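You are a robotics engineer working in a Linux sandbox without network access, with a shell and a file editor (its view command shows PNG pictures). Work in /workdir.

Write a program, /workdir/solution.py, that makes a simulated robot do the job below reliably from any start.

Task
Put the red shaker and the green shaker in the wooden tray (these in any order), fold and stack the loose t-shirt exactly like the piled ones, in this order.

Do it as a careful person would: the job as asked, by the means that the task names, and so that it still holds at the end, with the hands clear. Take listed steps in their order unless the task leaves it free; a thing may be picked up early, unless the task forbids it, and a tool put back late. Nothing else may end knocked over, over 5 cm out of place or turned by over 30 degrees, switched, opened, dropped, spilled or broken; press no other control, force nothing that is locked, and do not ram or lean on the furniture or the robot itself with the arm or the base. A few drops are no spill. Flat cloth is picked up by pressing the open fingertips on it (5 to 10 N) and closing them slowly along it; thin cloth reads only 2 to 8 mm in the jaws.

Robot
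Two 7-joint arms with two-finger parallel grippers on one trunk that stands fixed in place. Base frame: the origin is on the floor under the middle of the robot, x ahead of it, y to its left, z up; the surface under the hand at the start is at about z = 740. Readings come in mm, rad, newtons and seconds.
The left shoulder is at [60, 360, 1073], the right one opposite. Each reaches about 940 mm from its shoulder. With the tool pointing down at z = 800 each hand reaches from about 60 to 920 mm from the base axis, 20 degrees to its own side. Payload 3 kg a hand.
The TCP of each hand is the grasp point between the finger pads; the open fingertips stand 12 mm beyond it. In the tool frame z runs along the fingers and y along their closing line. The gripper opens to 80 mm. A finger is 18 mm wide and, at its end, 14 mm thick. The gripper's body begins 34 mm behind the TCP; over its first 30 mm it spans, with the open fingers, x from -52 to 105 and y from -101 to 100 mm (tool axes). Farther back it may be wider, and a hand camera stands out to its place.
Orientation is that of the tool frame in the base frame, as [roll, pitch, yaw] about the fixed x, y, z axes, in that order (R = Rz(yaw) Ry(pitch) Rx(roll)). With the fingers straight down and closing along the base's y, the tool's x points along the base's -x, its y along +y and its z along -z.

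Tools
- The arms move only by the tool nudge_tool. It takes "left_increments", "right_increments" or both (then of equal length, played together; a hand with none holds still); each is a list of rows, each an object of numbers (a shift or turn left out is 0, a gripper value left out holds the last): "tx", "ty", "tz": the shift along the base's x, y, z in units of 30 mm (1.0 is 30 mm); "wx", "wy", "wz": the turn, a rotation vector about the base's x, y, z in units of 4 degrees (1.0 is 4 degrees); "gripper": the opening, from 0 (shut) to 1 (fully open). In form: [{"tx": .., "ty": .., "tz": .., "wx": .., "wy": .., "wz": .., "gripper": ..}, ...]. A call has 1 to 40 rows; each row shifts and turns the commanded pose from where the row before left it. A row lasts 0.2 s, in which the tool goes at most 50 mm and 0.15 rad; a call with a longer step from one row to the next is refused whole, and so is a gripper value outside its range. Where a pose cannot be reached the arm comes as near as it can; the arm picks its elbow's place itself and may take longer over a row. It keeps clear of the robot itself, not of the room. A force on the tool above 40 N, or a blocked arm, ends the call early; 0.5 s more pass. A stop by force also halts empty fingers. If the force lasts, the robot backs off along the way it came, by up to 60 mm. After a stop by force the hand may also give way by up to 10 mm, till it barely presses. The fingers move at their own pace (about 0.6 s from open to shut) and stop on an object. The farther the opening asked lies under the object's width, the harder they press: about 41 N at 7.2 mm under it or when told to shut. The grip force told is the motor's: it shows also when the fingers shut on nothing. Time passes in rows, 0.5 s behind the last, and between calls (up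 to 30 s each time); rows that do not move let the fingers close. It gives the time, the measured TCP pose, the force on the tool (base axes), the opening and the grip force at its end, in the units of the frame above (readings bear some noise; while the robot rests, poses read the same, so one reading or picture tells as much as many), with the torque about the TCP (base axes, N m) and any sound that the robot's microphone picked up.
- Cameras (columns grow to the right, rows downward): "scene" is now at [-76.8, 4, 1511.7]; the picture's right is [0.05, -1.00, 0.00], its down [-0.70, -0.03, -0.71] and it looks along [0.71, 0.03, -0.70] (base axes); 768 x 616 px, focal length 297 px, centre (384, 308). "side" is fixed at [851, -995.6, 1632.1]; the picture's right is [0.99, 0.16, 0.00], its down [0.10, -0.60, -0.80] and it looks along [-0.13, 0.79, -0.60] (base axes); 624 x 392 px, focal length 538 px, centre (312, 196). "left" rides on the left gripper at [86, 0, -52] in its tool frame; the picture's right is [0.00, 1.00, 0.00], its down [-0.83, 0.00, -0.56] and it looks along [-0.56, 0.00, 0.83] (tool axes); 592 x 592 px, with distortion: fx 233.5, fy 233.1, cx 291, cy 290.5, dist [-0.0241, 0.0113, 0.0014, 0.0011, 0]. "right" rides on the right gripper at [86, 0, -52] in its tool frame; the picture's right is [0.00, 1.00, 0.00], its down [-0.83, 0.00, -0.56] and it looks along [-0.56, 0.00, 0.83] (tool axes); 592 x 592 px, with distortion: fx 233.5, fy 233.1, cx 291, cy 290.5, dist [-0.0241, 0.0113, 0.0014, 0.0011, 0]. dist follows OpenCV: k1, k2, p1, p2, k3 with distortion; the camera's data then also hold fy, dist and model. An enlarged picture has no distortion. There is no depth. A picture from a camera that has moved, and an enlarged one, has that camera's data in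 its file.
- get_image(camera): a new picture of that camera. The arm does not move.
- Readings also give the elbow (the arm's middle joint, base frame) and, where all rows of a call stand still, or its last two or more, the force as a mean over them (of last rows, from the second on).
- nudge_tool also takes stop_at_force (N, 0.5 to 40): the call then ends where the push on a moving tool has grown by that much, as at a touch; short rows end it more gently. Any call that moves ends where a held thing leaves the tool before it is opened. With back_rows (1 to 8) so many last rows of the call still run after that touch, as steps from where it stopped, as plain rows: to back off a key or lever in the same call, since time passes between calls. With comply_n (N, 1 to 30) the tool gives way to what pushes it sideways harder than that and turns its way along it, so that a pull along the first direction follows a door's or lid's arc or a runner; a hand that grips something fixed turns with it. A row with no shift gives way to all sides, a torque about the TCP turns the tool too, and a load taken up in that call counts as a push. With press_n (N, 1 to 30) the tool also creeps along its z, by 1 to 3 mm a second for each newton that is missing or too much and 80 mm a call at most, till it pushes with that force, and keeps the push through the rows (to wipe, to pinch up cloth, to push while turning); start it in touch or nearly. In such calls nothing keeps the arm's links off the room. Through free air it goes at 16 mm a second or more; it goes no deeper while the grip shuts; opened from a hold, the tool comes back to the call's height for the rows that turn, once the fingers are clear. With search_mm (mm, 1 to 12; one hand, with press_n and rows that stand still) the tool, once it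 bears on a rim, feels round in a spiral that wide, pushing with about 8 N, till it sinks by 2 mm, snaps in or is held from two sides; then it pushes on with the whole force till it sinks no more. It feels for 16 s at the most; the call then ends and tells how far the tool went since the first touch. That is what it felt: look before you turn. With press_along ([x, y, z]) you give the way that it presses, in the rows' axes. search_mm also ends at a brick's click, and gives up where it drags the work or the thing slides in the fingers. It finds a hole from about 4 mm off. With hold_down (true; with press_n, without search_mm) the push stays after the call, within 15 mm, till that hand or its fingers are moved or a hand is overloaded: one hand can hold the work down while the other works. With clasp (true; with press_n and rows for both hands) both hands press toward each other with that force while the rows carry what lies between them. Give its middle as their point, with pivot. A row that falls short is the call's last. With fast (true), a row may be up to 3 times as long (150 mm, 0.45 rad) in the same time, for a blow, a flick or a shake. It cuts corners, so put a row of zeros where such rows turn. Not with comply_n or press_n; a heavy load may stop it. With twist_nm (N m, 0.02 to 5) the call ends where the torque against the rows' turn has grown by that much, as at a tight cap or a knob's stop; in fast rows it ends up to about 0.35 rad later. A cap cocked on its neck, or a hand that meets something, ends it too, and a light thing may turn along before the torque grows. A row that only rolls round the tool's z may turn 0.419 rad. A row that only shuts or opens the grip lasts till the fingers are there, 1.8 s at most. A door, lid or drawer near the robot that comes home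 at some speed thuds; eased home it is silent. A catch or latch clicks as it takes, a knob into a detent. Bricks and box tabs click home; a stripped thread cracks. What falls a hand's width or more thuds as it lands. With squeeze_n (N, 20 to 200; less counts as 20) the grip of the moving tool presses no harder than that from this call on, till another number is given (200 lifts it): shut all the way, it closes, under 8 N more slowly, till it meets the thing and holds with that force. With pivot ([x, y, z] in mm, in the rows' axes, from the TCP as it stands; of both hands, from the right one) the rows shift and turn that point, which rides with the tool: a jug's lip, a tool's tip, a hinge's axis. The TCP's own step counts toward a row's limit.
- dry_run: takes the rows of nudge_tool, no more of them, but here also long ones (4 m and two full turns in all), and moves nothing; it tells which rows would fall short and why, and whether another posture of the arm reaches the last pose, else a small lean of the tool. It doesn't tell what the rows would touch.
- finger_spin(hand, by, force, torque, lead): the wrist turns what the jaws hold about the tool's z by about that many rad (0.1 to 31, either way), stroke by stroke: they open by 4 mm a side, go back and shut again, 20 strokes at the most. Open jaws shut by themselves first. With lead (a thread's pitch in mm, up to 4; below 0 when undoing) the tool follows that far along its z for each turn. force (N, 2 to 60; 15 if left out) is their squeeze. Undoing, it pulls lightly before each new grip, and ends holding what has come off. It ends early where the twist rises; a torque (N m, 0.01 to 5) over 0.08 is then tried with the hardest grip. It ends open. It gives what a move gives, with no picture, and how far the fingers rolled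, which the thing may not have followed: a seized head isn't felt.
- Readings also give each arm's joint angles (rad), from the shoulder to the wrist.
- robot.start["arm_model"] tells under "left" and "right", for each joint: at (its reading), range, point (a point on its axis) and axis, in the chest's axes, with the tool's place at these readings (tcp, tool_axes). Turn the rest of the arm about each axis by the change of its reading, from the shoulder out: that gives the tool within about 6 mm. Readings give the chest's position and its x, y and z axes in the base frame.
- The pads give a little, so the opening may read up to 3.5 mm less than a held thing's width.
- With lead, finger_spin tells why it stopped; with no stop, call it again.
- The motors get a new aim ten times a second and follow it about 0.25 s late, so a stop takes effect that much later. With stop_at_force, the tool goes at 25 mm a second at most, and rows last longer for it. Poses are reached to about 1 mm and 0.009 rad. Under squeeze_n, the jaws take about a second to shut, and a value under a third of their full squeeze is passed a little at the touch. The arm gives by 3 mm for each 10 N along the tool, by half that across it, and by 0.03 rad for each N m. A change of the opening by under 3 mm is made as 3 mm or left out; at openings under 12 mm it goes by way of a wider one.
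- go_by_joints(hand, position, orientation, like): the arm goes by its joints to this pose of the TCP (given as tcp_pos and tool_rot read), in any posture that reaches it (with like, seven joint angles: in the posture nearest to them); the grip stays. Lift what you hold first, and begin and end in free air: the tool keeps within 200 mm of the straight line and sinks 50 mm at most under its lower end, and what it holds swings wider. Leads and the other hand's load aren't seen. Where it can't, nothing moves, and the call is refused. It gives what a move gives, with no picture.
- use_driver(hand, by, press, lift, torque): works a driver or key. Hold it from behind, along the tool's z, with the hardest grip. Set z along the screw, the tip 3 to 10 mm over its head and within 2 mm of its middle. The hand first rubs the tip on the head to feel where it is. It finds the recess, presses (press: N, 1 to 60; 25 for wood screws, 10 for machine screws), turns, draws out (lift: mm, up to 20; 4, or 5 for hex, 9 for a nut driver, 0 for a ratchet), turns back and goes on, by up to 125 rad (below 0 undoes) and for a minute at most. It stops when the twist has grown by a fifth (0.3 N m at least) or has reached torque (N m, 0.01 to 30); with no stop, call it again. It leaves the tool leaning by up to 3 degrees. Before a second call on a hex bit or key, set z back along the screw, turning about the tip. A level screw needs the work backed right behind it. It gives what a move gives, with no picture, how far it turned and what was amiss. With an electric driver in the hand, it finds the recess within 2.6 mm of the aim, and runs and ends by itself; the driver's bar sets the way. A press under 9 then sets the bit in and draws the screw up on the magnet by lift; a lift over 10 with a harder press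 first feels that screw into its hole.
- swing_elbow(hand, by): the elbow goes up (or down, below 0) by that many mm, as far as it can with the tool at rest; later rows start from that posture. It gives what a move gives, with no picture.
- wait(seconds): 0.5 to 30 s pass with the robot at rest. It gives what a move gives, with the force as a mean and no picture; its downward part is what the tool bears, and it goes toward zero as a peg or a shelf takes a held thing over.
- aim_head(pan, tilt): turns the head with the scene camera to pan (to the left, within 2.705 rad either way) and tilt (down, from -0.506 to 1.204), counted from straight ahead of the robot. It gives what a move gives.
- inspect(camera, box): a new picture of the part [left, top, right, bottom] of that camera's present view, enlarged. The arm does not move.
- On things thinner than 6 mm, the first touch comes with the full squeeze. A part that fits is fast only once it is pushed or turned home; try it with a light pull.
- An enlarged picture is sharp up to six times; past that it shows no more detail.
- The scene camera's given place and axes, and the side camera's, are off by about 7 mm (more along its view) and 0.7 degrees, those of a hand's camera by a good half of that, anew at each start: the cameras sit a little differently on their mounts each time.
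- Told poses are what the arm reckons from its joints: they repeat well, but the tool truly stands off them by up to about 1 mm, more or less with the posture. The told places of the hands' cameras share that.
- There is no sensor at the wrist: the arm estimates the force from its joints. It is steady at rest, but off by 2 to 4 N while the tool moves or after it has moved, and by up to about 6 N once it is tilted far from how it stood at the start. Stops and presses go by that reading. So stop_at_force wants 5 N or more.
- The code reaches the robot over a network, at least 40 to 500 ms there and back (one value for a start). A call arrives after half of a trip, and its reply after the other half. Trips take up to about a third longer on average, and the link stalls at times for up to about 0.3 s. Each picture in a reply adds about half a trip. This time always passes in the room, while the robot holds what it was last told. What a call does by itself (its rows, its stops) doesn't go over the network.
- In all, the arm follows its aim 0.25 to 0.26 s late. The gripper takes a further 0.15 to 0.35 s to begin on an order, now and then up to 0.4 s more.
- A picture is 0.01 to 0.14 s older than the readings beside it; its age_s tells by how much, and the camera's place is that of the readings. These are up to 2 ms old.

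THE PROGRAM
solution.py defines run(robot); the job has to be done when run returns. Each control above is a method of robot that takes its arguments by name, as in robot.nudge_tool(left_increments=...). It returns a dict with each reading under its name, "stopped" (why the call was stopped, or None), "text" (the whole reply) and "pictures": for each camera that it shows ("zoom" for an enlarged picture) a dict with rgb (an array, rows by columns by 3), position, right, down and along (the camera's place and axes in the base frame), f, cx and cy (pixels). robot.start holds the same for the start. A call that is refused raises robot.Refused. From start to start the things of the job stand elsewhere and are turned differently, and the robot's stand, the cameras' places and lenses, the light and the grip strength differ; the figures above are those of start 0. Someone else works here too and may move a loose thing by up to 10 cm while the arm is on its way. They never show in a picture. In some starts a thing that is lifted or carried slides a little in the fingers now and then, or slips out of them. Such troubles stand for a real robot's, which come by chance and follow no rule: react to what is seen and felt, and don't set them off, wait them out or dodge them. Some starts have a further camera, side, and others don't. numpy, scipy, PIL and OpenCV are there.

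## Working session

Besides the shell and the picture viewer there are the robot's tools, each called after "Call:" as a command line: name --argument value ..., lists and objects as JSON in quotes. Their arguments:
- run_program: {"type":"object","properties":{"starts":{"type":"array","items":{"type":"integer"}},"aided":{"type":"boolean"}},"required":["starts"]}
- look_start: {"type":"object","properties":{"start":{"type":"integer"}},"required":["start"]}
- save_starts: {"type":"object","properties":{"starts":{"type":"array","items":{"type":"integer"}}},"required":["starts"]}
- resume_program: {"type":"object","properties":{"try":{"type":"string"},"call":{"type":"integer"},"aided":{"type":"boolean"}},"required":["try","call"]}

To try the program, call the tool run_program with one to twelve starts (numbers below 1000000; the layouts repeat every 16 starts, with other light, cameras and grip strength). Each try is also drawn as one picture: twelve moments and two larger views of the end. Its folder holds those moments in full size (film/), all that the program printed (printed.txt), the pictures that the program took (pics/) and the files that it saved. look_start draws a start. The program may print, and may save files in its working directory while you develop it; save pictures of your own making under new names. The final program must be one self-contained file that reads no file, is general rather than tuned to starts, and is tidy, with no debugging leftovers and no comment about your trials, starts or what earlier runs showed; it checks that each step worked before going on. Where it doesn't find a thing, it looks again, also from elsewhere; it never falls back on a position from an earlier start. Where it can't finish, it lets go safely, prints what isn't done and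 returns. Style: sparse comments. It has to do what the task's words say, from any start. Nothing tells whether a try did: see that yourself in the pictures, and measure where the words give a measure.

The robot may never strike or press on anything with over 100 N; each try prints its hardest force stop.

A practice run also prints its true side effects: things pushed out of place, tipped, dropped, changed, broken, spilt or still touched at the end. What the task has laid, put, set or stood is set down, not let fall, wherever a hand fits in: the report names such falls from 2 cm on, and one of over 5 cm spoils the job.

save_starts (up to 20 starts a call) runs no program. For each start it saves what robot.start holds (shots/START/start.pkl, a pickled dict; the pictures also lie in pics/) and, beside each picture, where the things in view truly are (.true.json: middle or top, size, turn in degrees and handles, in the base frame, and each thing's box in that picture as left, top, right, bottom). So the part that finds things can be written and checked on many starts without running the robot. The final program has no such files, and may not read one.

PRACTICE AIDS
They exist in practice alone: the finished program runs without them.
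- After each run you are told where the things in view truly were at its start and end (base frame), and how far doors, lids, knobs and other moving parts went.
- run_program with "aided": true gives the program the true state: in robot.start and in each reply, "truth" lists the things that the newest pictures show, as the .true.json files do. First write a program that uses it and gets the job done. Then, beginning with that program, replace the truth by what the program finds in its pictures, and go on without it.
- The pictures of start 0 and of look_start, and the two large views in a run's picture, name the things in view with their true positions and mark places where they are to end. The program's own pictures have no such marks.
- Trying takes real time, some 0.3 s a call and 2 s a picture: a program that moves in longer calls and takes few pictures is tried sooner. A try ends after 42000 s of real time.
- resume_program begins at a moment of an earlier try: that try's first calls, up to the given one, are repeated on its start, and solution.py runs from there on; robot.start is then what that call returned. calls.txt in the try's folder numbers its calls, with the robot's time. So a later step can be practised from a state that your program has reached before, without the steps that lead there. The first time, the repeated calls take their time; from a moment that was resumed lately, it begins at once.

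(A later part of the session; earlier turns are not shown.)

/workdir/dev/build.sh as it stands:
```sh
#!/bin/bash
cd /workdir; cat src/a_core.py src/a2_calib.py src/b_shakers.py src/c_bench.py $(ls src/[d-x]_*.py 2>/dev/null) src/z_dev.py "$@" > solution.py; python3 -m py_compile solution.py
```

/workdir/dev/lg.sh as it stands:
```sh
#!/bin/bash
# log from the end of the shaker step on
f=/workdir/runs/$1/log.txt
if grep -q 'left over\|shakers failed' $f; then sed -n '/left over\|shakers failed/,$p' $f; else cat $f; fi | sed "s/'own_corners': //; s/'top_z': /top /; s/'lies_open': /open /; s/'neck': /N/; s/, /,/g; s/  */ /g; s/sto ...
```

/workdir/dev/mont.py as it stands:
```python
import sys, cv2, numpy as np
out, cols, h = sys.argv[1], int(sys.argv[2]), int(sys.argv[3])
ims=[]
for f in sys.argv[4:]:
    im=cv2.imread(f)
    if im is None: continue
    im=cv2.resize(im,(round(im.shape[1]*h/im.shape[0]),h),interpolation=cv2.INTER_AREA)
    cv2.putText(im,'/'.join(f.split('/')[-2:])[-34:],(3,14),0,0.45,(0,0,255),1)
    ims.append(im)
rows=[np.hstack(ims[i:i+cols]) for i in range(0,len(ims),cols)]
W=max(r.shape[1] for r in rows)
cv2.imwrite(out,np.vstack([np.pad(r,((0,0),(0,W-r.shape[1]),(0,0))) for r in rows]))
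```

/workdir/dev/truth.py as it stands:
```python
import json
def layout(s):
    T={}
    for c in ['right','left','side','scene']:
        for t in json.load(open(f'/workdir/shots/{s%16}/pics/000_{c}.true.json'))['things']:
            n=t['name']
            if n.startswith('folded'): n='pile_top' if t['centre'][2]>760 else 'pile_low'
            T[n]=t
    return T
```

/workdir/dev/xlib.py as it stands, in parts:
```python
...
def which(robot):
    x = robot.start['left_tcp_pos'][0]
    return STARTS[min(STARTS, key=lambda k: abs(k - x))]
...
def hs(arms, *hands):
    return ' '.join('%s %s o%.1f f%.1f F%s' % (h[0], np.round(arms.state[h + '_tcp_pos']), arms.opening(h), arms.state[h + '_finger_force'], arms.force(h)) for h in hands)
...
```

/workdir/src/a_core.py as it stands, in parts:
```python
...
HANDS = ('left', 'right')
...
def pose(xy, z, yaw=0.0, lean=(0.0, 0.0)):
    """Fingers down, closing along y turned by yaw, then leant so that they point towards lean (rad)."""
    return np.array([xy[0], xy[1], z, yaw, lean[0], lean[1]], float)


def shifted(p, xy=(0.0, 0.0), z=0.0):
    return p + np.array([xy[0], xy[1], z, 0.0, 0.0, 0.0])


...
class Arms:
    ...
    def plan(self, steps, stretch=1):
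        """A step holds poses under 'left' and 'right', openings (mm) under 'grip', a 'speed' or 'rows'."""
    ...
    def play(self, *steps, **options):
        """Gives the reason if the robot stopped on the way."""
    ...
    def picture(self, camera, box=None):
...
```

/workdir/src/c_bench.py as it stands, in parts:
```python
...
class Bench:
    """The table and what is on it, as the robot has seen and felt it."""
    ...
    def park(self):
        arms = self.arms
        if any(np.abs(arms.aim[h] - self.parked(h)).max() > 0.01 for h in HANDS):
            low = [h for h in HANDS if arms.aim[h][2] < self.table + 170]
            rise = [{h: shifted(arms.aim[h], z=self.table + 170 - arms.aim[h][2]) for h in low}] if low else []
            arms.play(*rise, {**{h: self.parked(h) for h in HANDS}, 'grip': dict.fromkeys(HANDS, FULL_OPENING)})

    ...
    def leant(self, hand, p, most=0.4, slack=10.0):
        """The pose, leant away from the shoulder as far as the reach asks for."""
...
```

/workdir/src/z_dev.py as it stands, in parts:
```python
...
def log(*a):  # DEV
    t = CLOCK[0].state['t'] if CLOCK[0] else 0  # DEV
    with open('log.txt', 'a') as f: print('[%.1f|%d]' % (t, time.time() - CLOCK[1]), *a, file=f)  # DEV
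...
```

View /workdir/tmp/m.png

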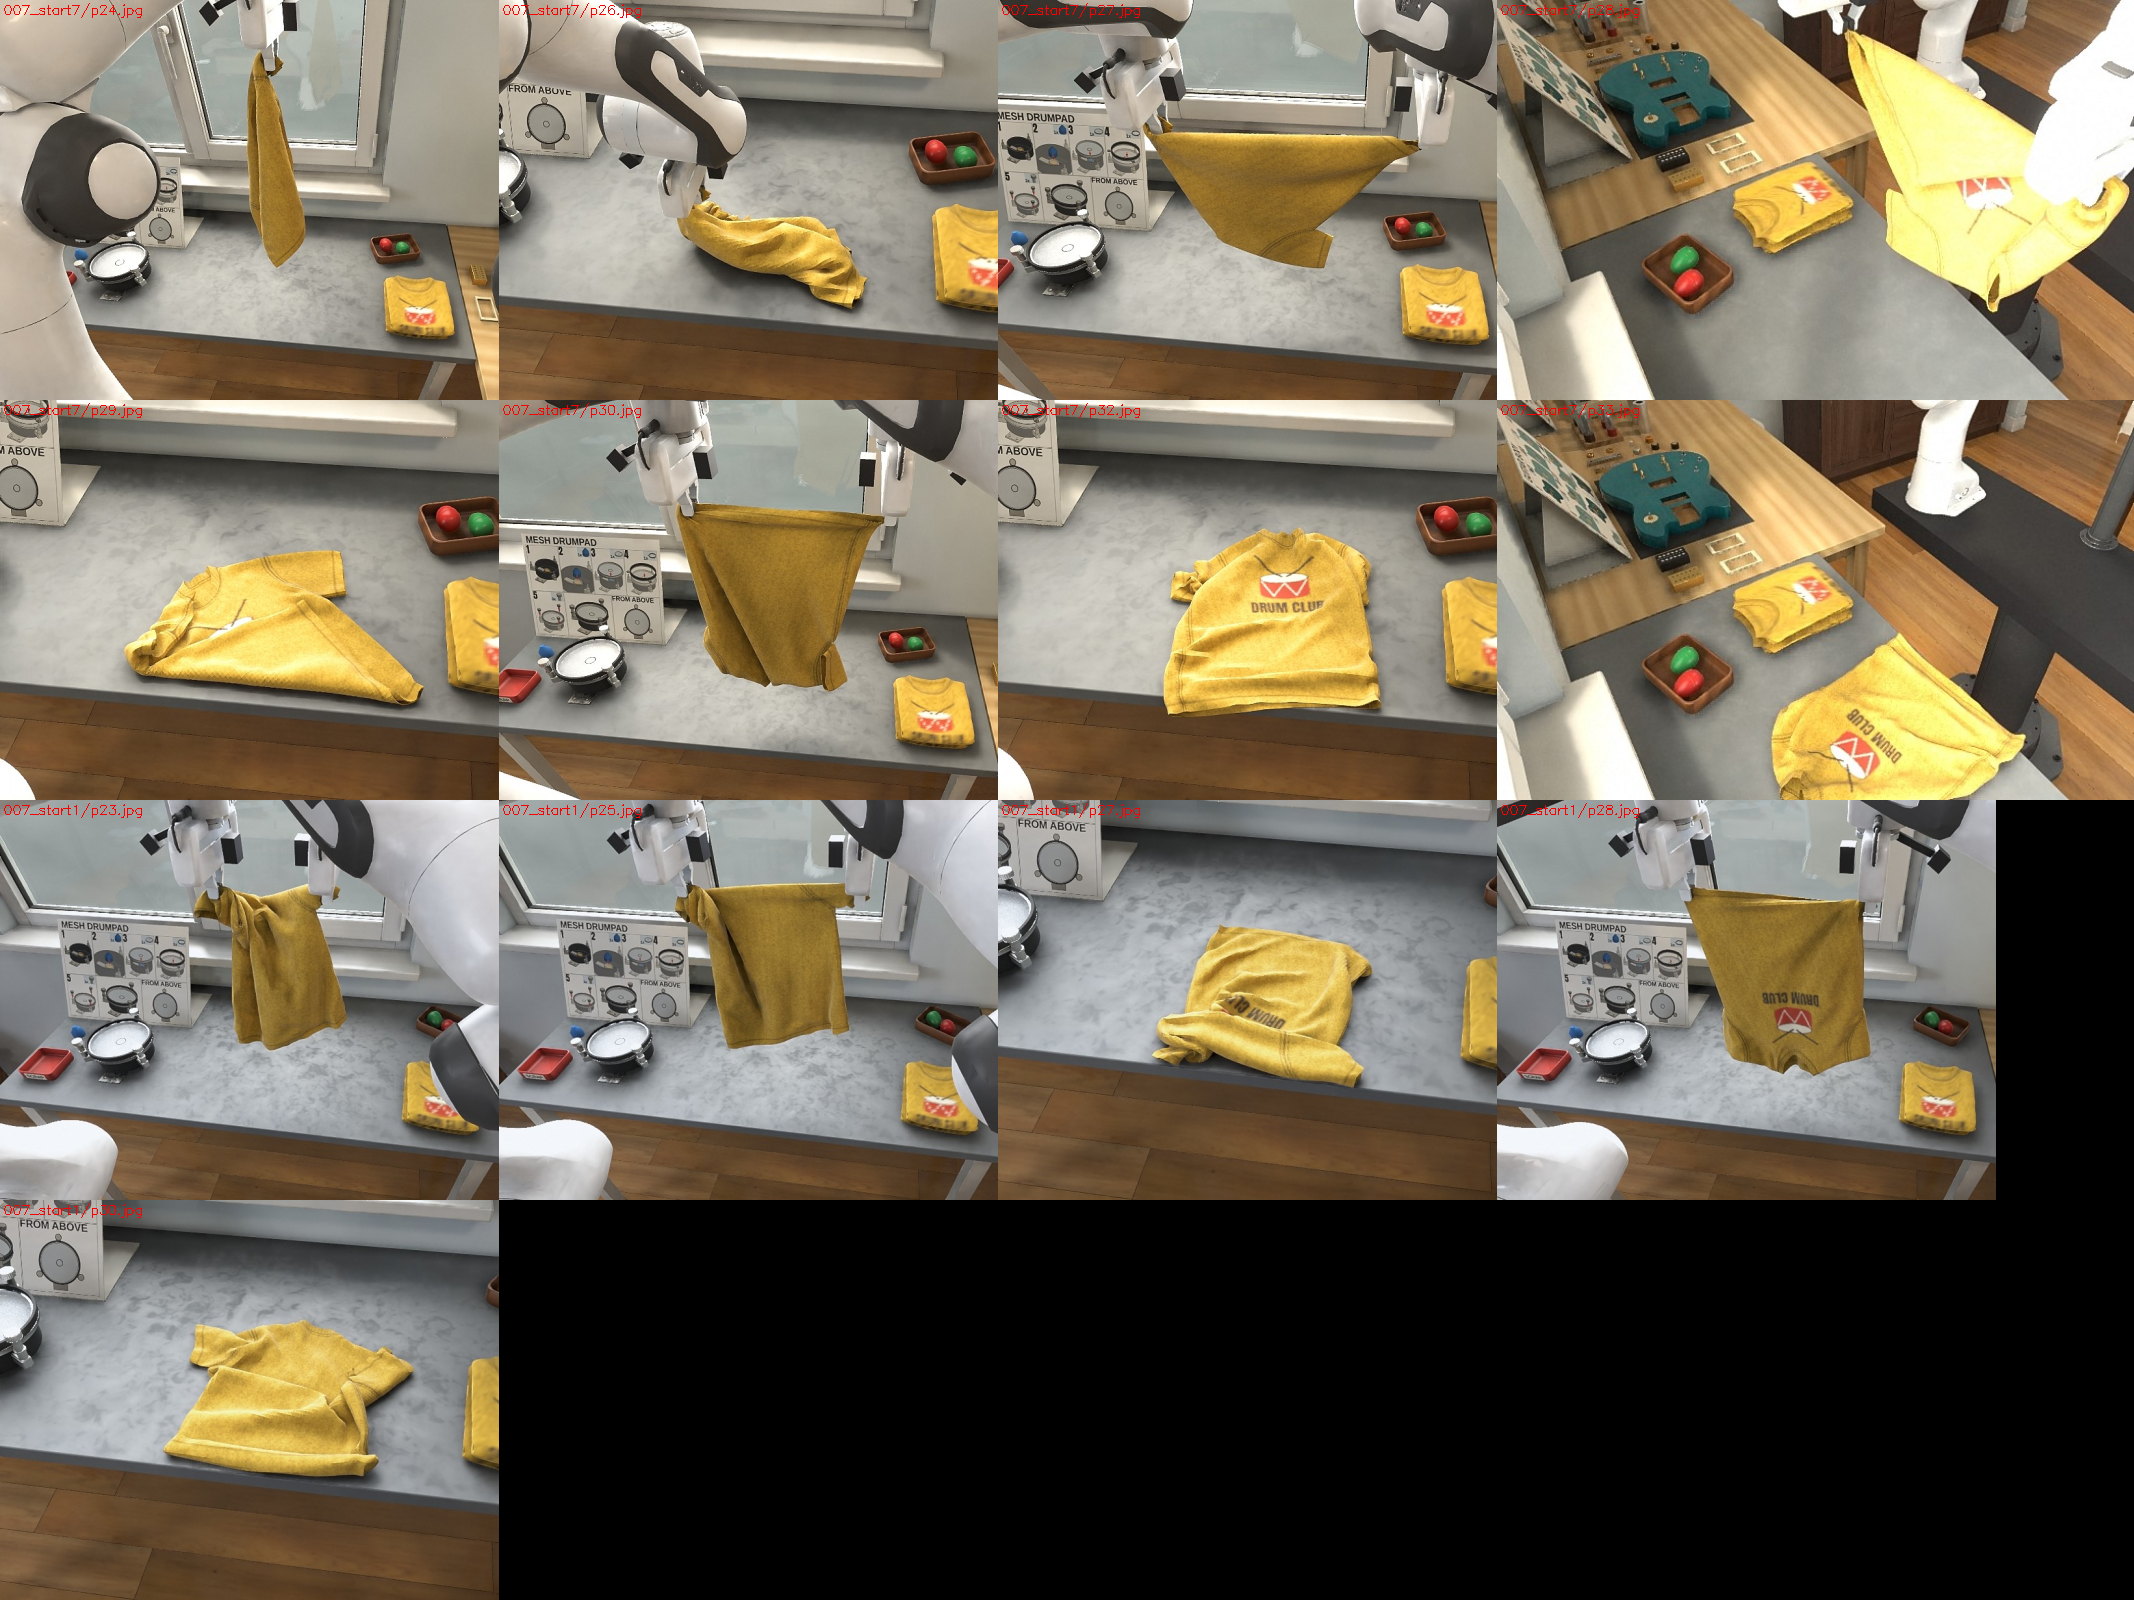

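```bash
cd /workdir; for s in 0 9 12 10; do echo == $s; dev/lg.sh 007_start$s 170 | grep -v 'told\|touch'; done; python3 dev/mont.py tmp/m.png 6 300 $(for s in 0 9 12 10; do dev/lg.sh 007_start$s | grep ' scene ' | tail -n +2 | awk '{print "runs/007_start'$s'/"$2".jpg"}'; done)
```

```text
== 0
[101.9|335] left over []
[101.9|337] p21 scene {top 813,[[747,167,741],[721,229,741],[704,268,745],[786,95,741]],open 0.24,N[745,290,741]}
[118.7|617] closed pos l [804. 85. 755.] o4.8 f41.1 F[-1.3 0.3 7.3]
[123.3|755] hang l [ 619. 201. 1359.] o4.8 f40.8 F[-0.4 0.7 1. ]
[123.3|766] p22 scene {top 1374,[[652,184,1083],[546,239,928],[613,280,937],[621,222,1351]],open 0.11,N[666,216,1152]}
[123.3|777] lowest B 457.0
[128.8|949] p24 scene {top 881,[[622,144,777],[534,41,743],[601,81,743],[601,341,857]],open 0.29,N[645,247,770]}
[143.4|1387] closed pos r [534. 42. 752.] o2.6 f14.6 F[1.1 1.2 3.4]
[147.4|1501] wide l [ 559. 343. 1188.] o4.8 f40.8 F[ 0.6 -1.6 -0.1] r [ 560. -23. 1190.] o2.6 f13.8 F[ 1.6 -0.6 -1.6]
[150.3|1576] taut True 459.2005335362754 l [ 560. 389. 1188.] o4.8 f41.0 F[ 0.9 -3.4 1.3] r [ 559. -70. 1190.] o2.6 f14.3 F[0.5 2.3 1.1]
[150.3|1582] p25 scene {top 1202,[[599,184,1034],[559,-68,1180],[570,105,891],[562,409,1179]],open 0.19,N[602,324,996]}
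[157.1|1782] laid l [520. 383. 764.] o4.8 f41.4 F[ 1.8 -0.6 1.6] r [521. -62. 765.] o2.6 f14.0 F[1.1 1.2 0.8]
[163.2|1839] p27 scene {top 773,[[669,194,747],[488,-40,748],[787,107,741],[544,422,749]],open 0.58,N[697,350,747]}
[172.5|1942] closed pos l [670. 195. 757.] o2.6 f39.1 F[-1.6 1.2 6.9]
[180.8|2129] closed pos r [490. -40. 752.] o1.5 f27.9 F[ 2.1 -0.6 4.3]
[184.7|2209] wide l [ 560. 290. 1260.] o2.6 f39.0 F[-0.5 0.5 0.5] r [ 559. 30. 1261.] o1.5 f27.9 F[1.3 0. 0.5]
[187.5|2257] taut True 342.1017684841749 l [ 560. 330. 1260.] o2.6 f38.8 F[-1.8 -2.9 1.5] r [ 559. -12. 1260.] o1.5 f27.5 F[0.4 3.8 0.1]
[187.5|2262] p28 scene {top 1267,[[560,328,1247],[559,-5,1258],[586,285,1118],[518,365,926]],open 0.16,N[629,381,1136]}
[192.8|2382] laid l [480. 326. 766.] o2.6 f39.4 F[ 0.3 -0.4 1.8] r [480. -7. 765.] o1.5 f27.3 F[1. 2.8 2. ]
[198.6|2433] p30 scene {top 794,[[454,306,746],[465,2,754],[604,276,775],[567,370,741]],open 0.35,N[591,401,765]}
== 9
[103.8|343] left over []
[103.8|345] p21 scene {top 813,[[714,131,741],[699,196,741],[689,237,745],[740,53,741]],open 0.23,N[733,253,741]}
[113.9|525] closed press l [631. 205. 758.] o4.5 f20.3 F[0.1 1.4 6.8]
[118.2|629] hang l [ 619. 163. 1357.] o4.5 f20.3 F[ 0.7 0.3 -1.6]
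[118.2|636] p22 scene {top 1369,[[665,221,1210],[608,187,1291],[688,157,1011],[560,155,956]],open 0.11,N[663,136,978]}
[118.2|645] lowest D 429.0
[124.1|772] p24 scene {top 849,[[620,224,742],[594,290,754],[665,8,741],[517,-49,741]],open 0.35,N[632,-70,742]}
[138.7|1207] closed pos r [521. -48. 759.] o4.5 f6.7 F[ 0.5 -0.2 4.7]
[142.6|1307] wide l [ 559. 293. 1186.] o4.5 f20.2 F[ 0.3 0. -2. ] r [ 559. -47. 1190.] o4.2 f5.4 F[-0.5 0. -0.8]
[145.9|1375] taut False 469.0 l [ 559. 356. 1186.] o4.5 f19.6 F[ 0.8 -3.5 -0.6] r [ 559. -110. 1189.] o3.6 f4.3 F[-0.6 3.8 -0.4]
[145.9|1380] p25 scene {top 1204,[[569,220,1054],[543,363,1107],[595,249,872],[558,-108,1171]],open 0.15,N[575,16,973]}
[152.3|1512] laid l [519. 350. 761.] o4.5 f20.0 F[ 0.7 -1.1 0.7] r [ 519. -104. 764.] o3.6 f4.1 F[0.2 0.3 0.4]
[157.6|1554] p27 scene {top 780,[[629,227,742],[567,366,742],[820,250,743],[444,-8,747]],open 0.67,N[691,21,742]}
[167.5|1672] closed pos l [567. 365. 755.] o3.9 f20.4 F[0.4 1.4 4.8]
[179.4|1926] closed pos r [629. 228. 759.] o3.3 f20.1 F[-0.6 -0.7 2.1]
[183.6|2012] wide l [ 561. 199. 1260.] o3.9 f20.1 F[ 0.6 0.4 -0.8] r [ 560. 47. 1259.] o3.3 f20.2 F[-0.4 -0.9 -0.5]
[186.1|2058] taut True 219.8011146468552 l [ 560. 232. 1260.] o3.9 f20.1 F[-0.5 -2.3 -1. ] r [ 560. 12. 1259.] o3.3 f19.9 F[-0.4 2.4 0.1]
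[186.1|2063] p28 scene {top 1270,[[570,160,1012],[561,235,1246],[627,26,1085],[494,-31,921]],open 0.16,N[646,13,1065]}
[192.1|2180] laid l [480. 228. 765.] o3.9 f19.8 F[ 2.3 -0.1 0.1] r [480. 18. 765.] o3.3 f19.7 F[0.7 1.4 1. ]
[198.6|2234] p30 scene {top 804,[[710,154,745],[484,219,744],[614,120,759],[576,-31,741]],open 0.42,N[663,-86,761]}
== 12
[115.2|388] left over []
[115.2|391] p21 scene {top 813,[[727,162,741],[718,228,741],[711,270,745],[746,82,741]],open 0.24,N[757,281,741]}
[127.1|557] closed pos r [758. 67. 759.] o4.3 f29.1 F[1.5 1.1 1.8]
[136.2|853] closed pos l [730. 299. 754.] o3.8 f28.8 F[ 0.1 -0.3 6.7]
[141.2|1037] hang l [ 580. 272. 1260.] o3.8 f28.2 F[0.8 0.6 0.2] r [ 580. 70. 1260.] o4.3 f28.9 F[1.9 0.6 0.1]
[141.2|1051] p22 scene {top 1282,[[586,23,988],[617,236,902],[554,260,1081],[580,90,1243]],open 0.16,N[583,263,1232]}
[143.2|1110] wide l [ 580. 281. 1260.] o3.8 f28.9 F[-0.1 -0.7 1.2] r [ 580. 62. 1260.] o4.3 f29.6 F[1. 1.2 0.4]
[146.4|1212] taut True 311.3 l [ 580. 326. 1260.] o3.8 f29.7 F[ 0.1 -3.7 0.6] r [ 580. 15. 1260.] o4.3 f28.7 F[-0.4 4.6 -0.2]
[146.4|1222] p24 scene {top 1281,[[548,23,984],[590,268,900],[561,318,1082],[580,34,1242]],open 0.13,N[580,305,1243]}
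[153.8|1422] laid l [480. 323. 765.] o3.8 f29.1 F[ 0.4 -2.1 1.3] r [480. 19. 766.] o4.3 f29.4 F[1.9 2.3 1.2]
[159.7|1482] p26 scene {top 781,[[670,7,742],[782,269,743],[580,329,760],[487,30,748]],open 0.62,N[478,263,770]}
[174.6|1630] closed pos l [783. 271. 755.] o8.4 f3.8 F[-0.5 0.1 4.5]
[184.9|1847] closed pos r [670. 5. 754.] o3.8 f24.8 F[-0.4 -0.4 5.1]
[189.3|1929] wide l [ 560. 281. 1262.] o2.6 f19.9 F[ 1. -0.1 1.3] r [ 560. 21. 1260.] o3.5 f25.0 F[-0.1 0.9 0. ]
[192.2|1975] taut True 341.70036581777316 l [ 560. 323. 1262.] o2.6 f20.3 F[ 0.5 -3.2 1.8] r [ 559. -19. 1260.] o3.5 f25.0 F[ 1.3 4.7 -0.4]
[192.2|1980] p27 scene {top 1266,[[559,-18,1252],[561,319,1248],[561,322,915],[557,2,933]],open 0.13,N[584,149,856]}
[199.7|2112] laid l [480. 316. 766.] o2.6 f19.9 F[ 0.1 -1.4 0.5] r [480. -17. 765.] o3.5 f24.8 F[1.6 3.1 1.6]
[206.3|2189] p29 scene {top 779,[[425,87,682],[492,318,760],[707,339,741],[715,-16,758]],open 0.68,N[795,138,742]}
== 10
[100.4|341] left over []
[100.4|342] p22 scene {top 813,[[739,39,741],[726,104,741],[717,145,745],[762,-41,741]],open 0.24,N[762,159,741]}
[115.1|602] closed pos l [775. -55. 761.] o4.2 f15.7 F[-1.3 -0.1 0.9]
[119.0|713] hang l [ 626. 63. 1331.] o4.2 f15.3 F[-1. 0.1 -0.5]
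[119.0|716] p23 scene {top 1345,[[633,19,1062],[569,126,902],[660,121,907],[629,75,1303]],open 0.11,N[667,41,1123]}
[119.0|721] lowest B 483.0
[120.4|758] p25 scene {top 1290,[[617,-123,1018],[541,-61,849],[625,-53,851],[613,-34,1247]],open 0.11,N[647,-88,1074]}
[130.0|1042] closed pos r [ 618. -120. 752.] o0.0 f17.5 F[-1. 1.1 6.7]
[138.9|1240] hang r [ 600. -35. 1339.] o0.0 f17.8 F[-0.2 0.4 0.3]
[138.9|1242] p26 scene {top 859,[[609,-64,757],[549,56,742],[646,20,741],[606,-62,807]],open 0.14,N[690,-65,742]}
[140.8|1250] p28 scene {top 859,[[609,-64,757],[549,56,742],[646,20,741],[606,-62,807]],open 0.14,N[690,-65,742]}
[142.1|1256] p29 scene {top 859,[[609,-64,757],[549,56,742],[646,20,741],[606,-62,807]],open 0.14,N[690,-65,742]}
[144.0|1264] p30 scene {top 859,[[609,-64,757],[549,56,742],[646,20,741],[606,-62,807]],open 0.14,N[690,-65,742]}
```

View /workdir/tmp/m.png

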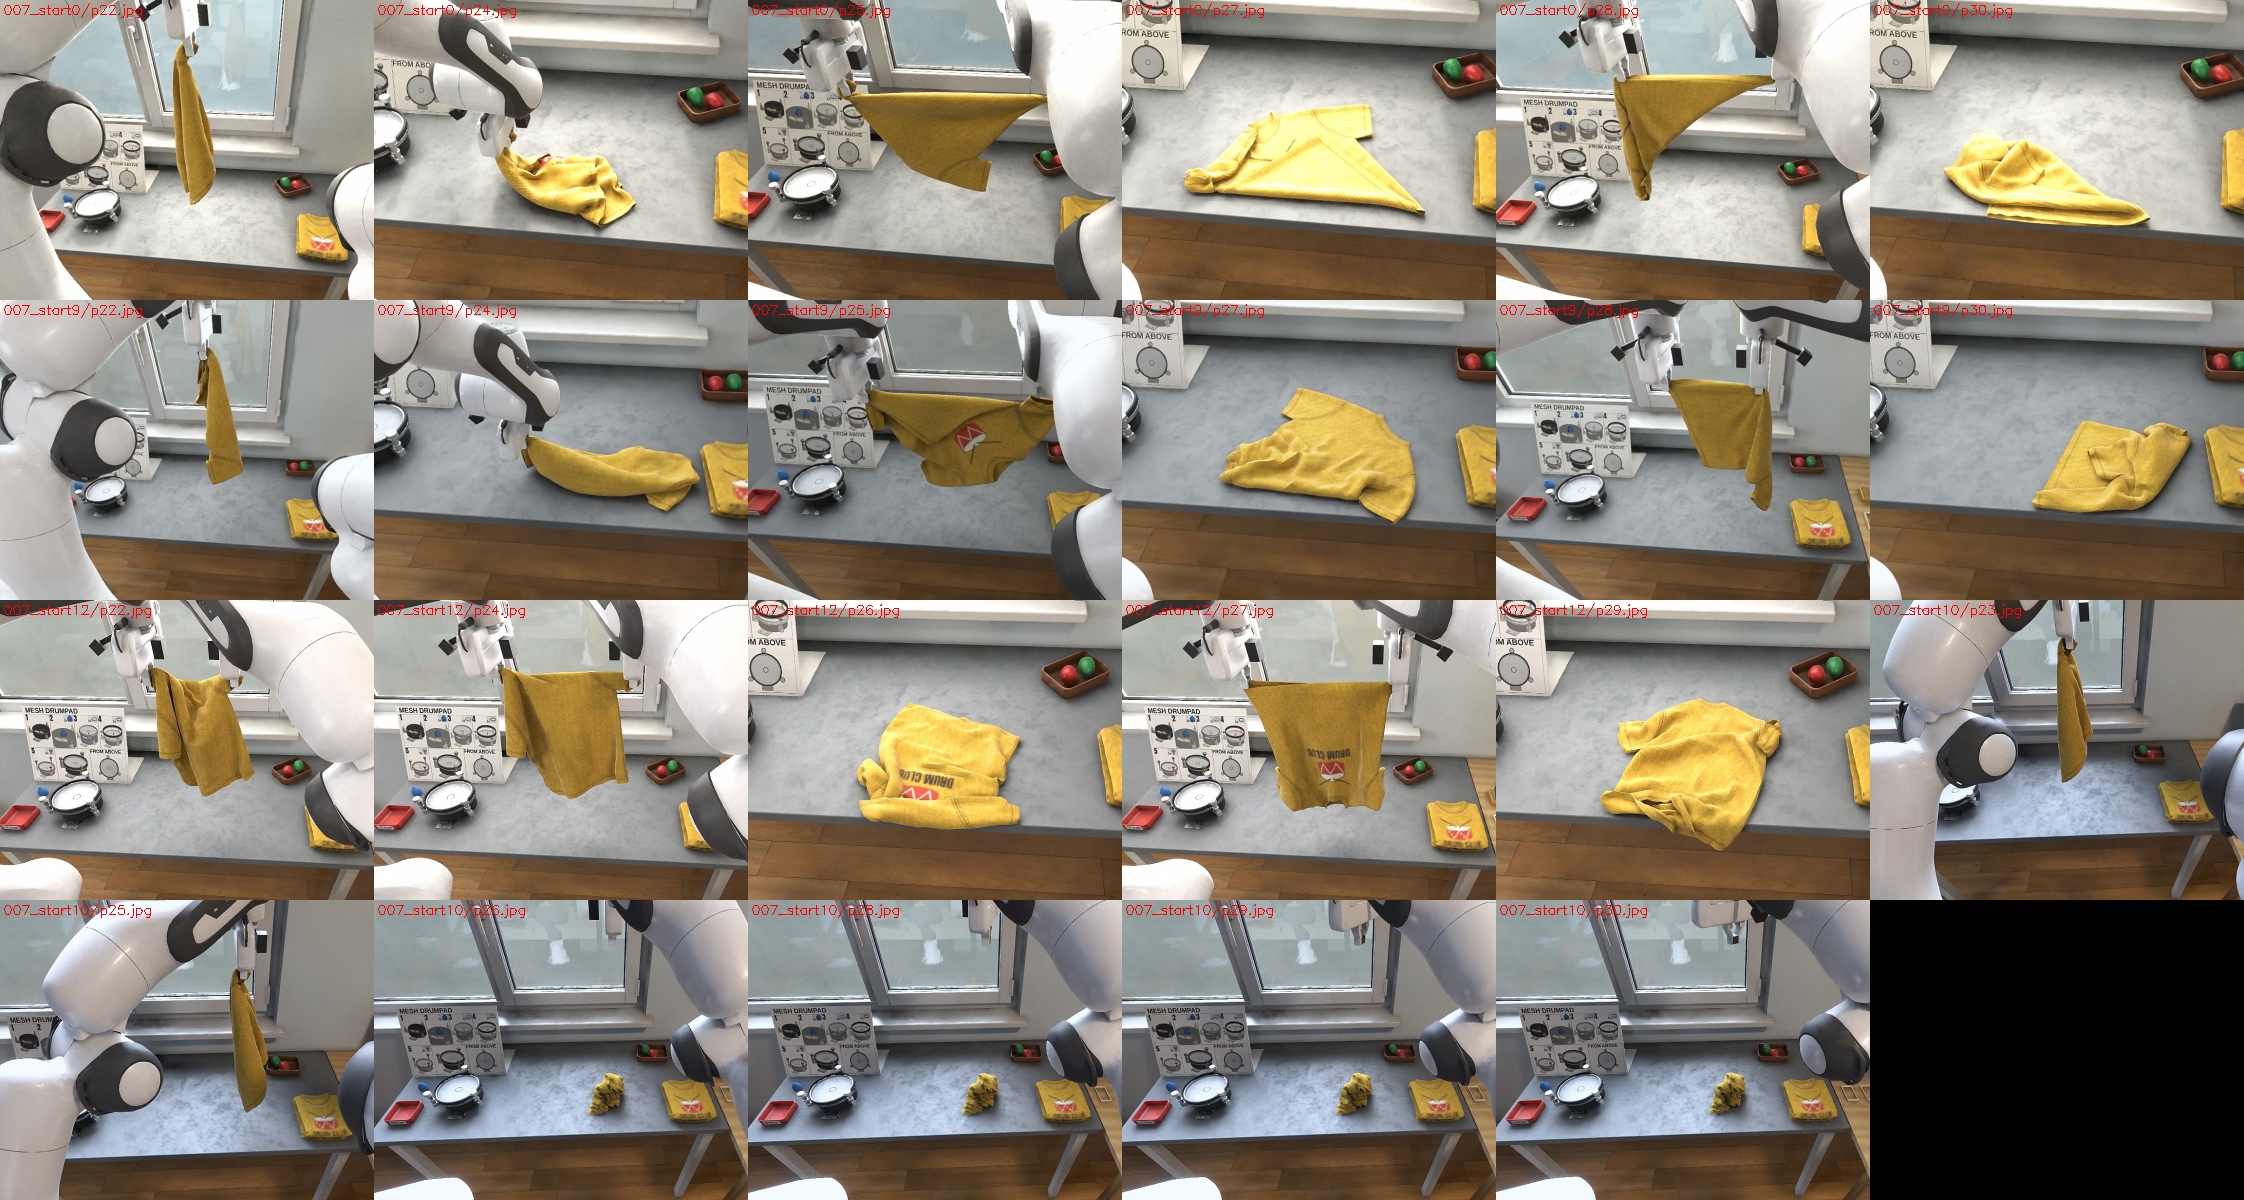

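```bash
cd /workdir; grep -A8 'lowest' runs/007_start10/log.txt | cut -c1-220; python3 dev/ortho.py 3 0.9 420 -120 900 480 runs/007_start0/p27.pkl runs/007_start7/p29.pkl runs/007_start9/p27.pkl runs/007_start7/p32.pkl runs/007_start12/p29.pkl runs/007_start12/p26.pkl; python3 - <<'E'
import sys; sys.path.insert(0,'/workdir/dev')
from truth import layout
import numpy as np
for s in range(16):
    T=layout(s); p=T['pile_top']; print(s,p['centre'][:2],p['yaw'],'tray',T['shaker tray']['top'][:2],T['shaker tray']['yaw'],'heap',T['yellow t-shirt']['centre'][:2], 'L->far left', round(np.hypot(p['centre'][0]+100-60,p['centre'][1]+70-360)))
E
```

```text
[119.0|721] lowest B 483.0
[120.4|754] left told [600.   189.   893.    -1.57   0.     0.  ] found [  10.1  -232.4   383.7     0.01    0.01   -0.01]  ['w 3 (row 3: the arm is stretched; short by 11.0 mm and 0.0 rad)']
[120.4|758] p25 scene {'top_z': 1290, 'own_corners': [[617, -123, 1018], [541, -61, 849], [625, -53, 851], [613, -34, 1247]], 'lies_open': 0.11, 'neck': [647, -88, 1074]}
[126.8|950] right told [ 617.   -123.    746.4     1.57    0.      0.  ] found [ 1.6  3.7  5.6  0.  -0.   0. ]  7 (right hand): the force on the tool changed by as much as was asked; the  []
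[126.8|950] touch r [ 619. -119.  752.] o59.8 f0.2 F[0.3 1.3 1.2] aim -0.39999999999997726
[130.0|1042] closed pos r [ 618. -120.  752.] o0.0 f17.5 F[-1.   1.1  6.7]
[138.9|1240] right told [ 600.    -31.   1360.      1.57    0.      0.  ] found [  0.1  -3.8 -20.9  -0.    0.    0. ]  ['ow 15 (row 15: the arm is stretched; short by 22.0 mm and 0.0 rad)']
[138.9|1240] hang r [ 600.  -35. 1339.] o0.0 f17.8 F[-0.2  0.4  0.3]
[138.9|1242] p26 scene {'top_z': 859, 'own_corners': [[609, -64, 757], [549, 56, 742], [646, 20, 741], [606, -62, 807]], 'lies_open': 0.14, 'neck': [690, -65, 742]}
0 [599.0, -230.0] -94.0 tray [905.0, -132.0] -62.0 heap [730.0, 176.0] L->far left 824
1 [606.0, -208.0] -94.0 tray [903.0, -240.0] -122.0 heap [653.0, 183.0] L->far left 816
2 [600.0, -149.0] -90.0 tray [855.0, -146.0] -122.0 heap [656.0, 278.0] L->far left 776
3 [546.0, -404.0] -89.0 tray [827.0, -291.0] -76.0 heap [594.0, -24.0] L->far left 908
4 [506.0, -555.0] -89.0 tray [828.0, -458.0] -97.0 heap [580.0, -176.0] L->far left 1006
5 [599.0, -139.0] -90.0 tray [850.0, -93.0] -96.0 heap [692.0, 272.0] L->far left 770
6 [599.0, -158.0] -85.0 tray [897.0, -81.0] -123.0 heap [722.0, 197.0] L->far left 780
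7 [605.0, -184.0] -89.0 tray [857.0, -126.0] -73.0 heap [756.0, 155.0] L->far left 800
8 [593.0, -138.0] -87.0 tray [904.0, -156.0] -82.0 heap [709.0, 271.0] L->far left 764
9 [595.0, -228.0] -85.0 tray [948.0, -215.0] -89.0 heap [699.0, 143.0] L->far left 819
10 [592.0, -344.0] -89.0 tray [905.0, -243.0] -94.0 heap [724.0, 51.0] L->far left 895
11 [599.0, -105.0] -85.0 tray [872.0, -105.0] -80.0 heap [762.0, 241.0] L->far left 751
12 [604.0, -262.0] -89.0 tray [903.0, -127.0] -53.0 heap [713.0, 175.0] L->far left 848
13 [499.0, -447.0] -94.0 tray [761.0, -417.0] -113.0 heap [596.0, -41.0] L->far left 913
14 [606.0, -137.0] -95.0 tray [846.0, -101.0] -73.0 heap [656.0, 220.0] L->far left 774
15 [451.0, -403.0] -84.0 tray [801.0, -275.0] -95.0 heap [540.0, 32.0] L->far left 849
```

View /workdir/tmp/m.png

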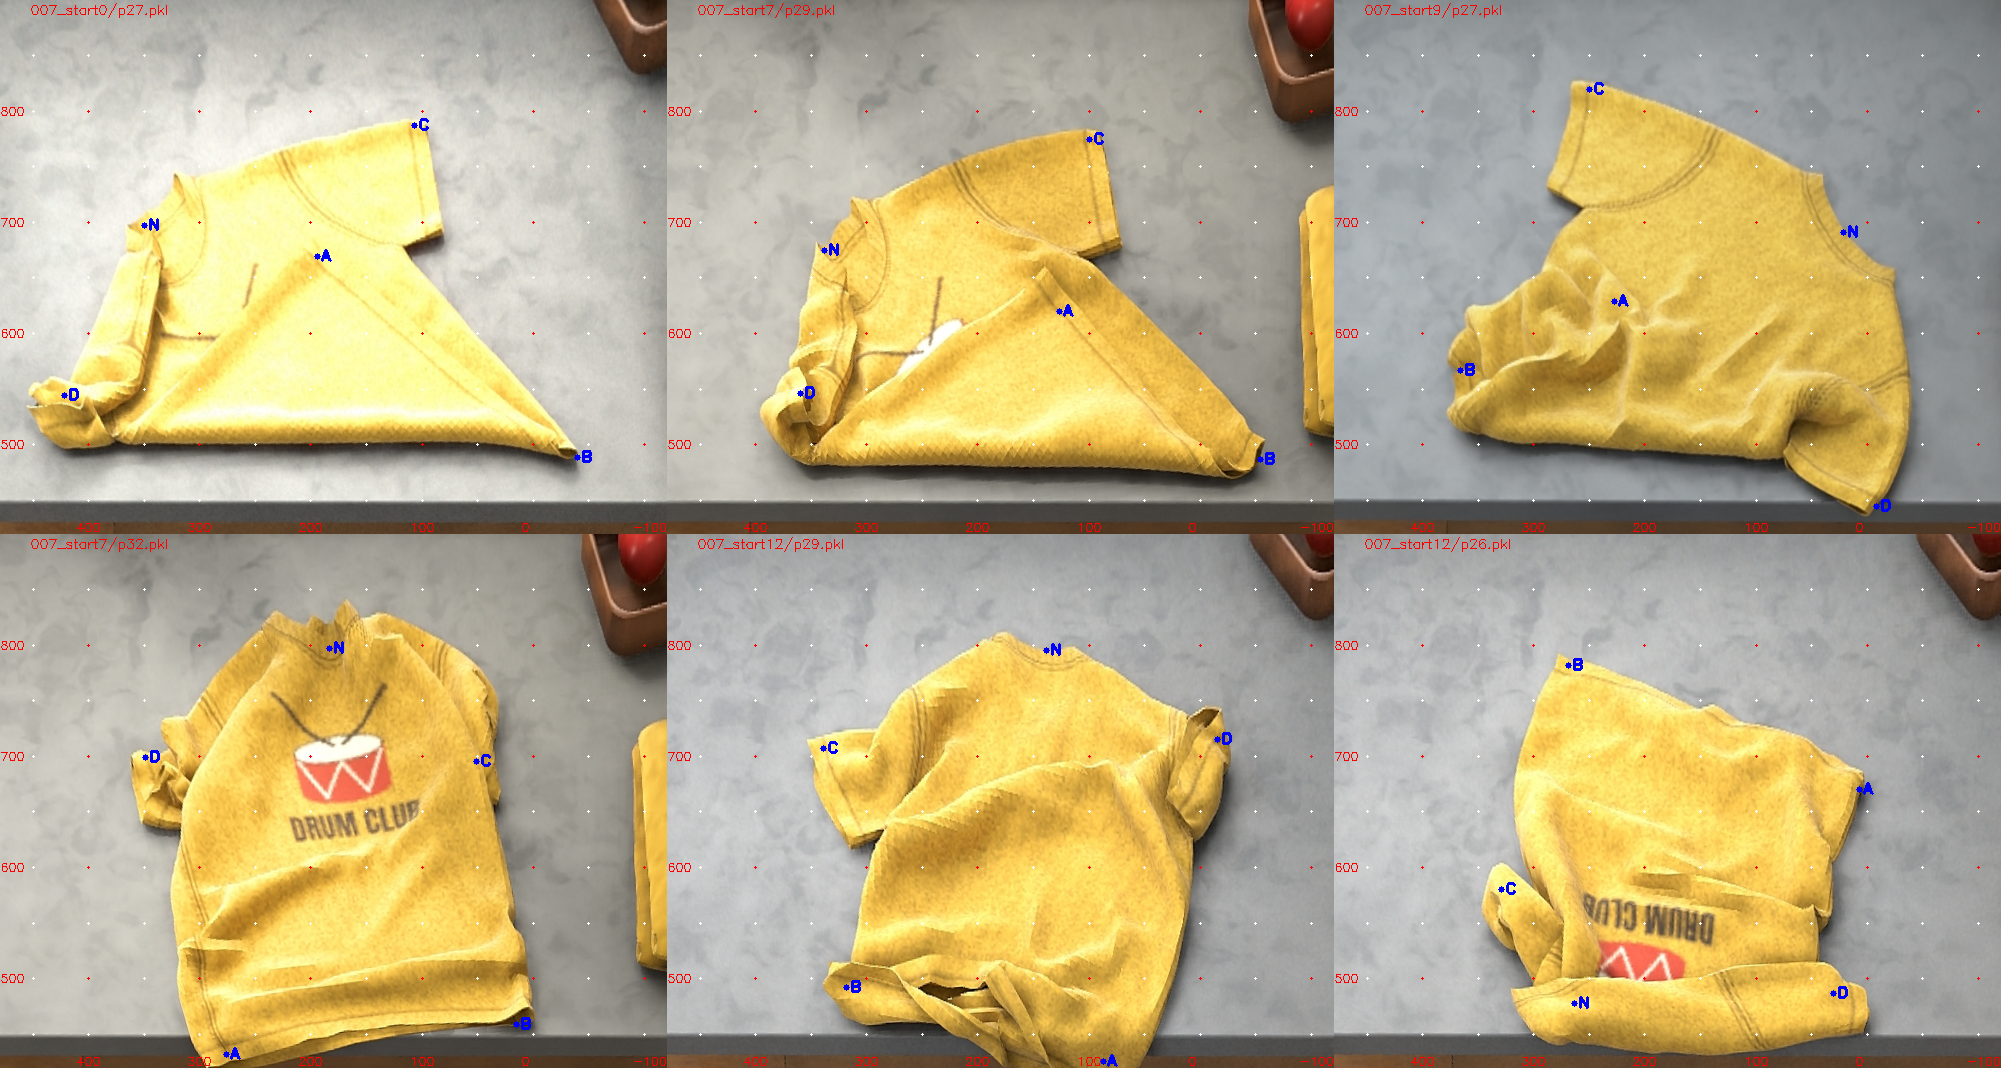

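```bash
cd /workdir; grep -h -A3 ' dry ' runs/007_start9/log.txt | cut -c1-300 | head -8; cat > dev/e7.py <<'E'
def run(robot):
    s = which(robot)
    b = Bench(robot); a = b.arms; b.park()
    Z = 752 + 130; P = math.pi
    def attempt(name, l, r):
        up = dict(left=shifted(l, z=70), right=shifted(r, z=70))
        rows, _ = a.plan([up, dict(left=l, right=r)], 3)
        text = robot.dry_run(**{h + '_increments': v for h, v in rows.items()})['text']
        log(name, '|', text.replace('\n', ' ')[:330])
        return up
    if s == 0:
        for y in (-100, 50, 200, 350):
            for v in (0, 0.2, 0.35):
                attempt('Lfar y%d v%.2f' % (y, v), pose((635, y), Z, -P, (-v, 0)), pose((500, y), Z, 0, (v, 0)))
    if s == 1:
        for y in (-100, 50, 200, 350):
            for v in (0.15, 0.3):
                attempt('Lfar y%d lean y %.2f' % (y, v), pose((635, y), Z, -P, (0, -v)), pose((500, y), Z, 0, (0.2, v)))
    if s == 9:
        for l, r in (((750, 0), (470, 80)), ((750, 450), (470, 350)), ((750, 200), (470, 200)), ((500, 0), (750, 60)), ((500, 100), (700, 150))):
            for v in (0, 0.3):
                attempt('side %s %s %.1f' % (l, r, v), b.leant('left', pose(l, Z, -P / 2, (0, -v))), b.leant('right', pose(r, Z, P / 2, (0, v))))
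    if s in (12, 7, 2):
        y = {12: -60, 7: 80, 2: 200}[s]
        for v, w in ((0.2, 0), (0.2, 0.15)):
            l, r = pose((635, y), Z, -P, (-v * 0.5, -w)), pose((500, y), Z, 0, (v, w))
            up = attempt('real', l, r)
            log(a.play(up, dict(left=l, right=r)), hs(a, *HANDS), a.state['left_elbow'], a.state['right_elbow'], a.state['text'][-400:].replace('\n', ' | '))
            a.picture('scene'); a.picture('side')
            log(a.play(dict(left=shifted(l, (0, 150), 180), right=shifted(r, (0, 150), 180)), dict(left=shifted(l, (0, 250), 20), right=shifted(r, (0, 250), 20))), hs(a, *HANDS), a.state['text'][-400:].replace('\n', ' | '))
            a.picture('side')
            b.park()
E
dev/build.sh dev/xlib.py dev/e7.py
```

```text
[57.9|205] dry every row is in reach
[62.6|220] release [ 916.19 -185.79  779.97    3.04    0.61   -0.06] at [0. 0. 0. 0. 0. 0.] [-0.5  1.  -1. ] 40.8
[72.5|248] p16 scene {'top_z': 813, 'own_corners': [[714, 131, 741], [699, 196, 741], [689, 237, 745], [740, 53, 741]], 'lies_open': 0.23, 'neck': [733, 253, 741]}
[72.5|249] eggs {'red': array([ 945.76, -182.01]), 'green': array([563.16,  31.52])} tray [ 941.92 -214.55] 1.6050775614966086 inside ['red']
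--
[89.9|301] dry every row is in reach
[94.6|315] release [ 916.75 -242.27  779.97    3.17    0.61    0.02] at [0. 0. 0. 0. 0. 0.] [ 1.5  0.1 -0.5] 40.8
[103.8|342] p20 scene {'top_z': 813, 'own_corners': [[714, 131, 741], [699, 196, 741], [689, 237, 745], [740, 53, 741]], 'lies_open': 0.23, 'neck': [733, 253, 741]}
```

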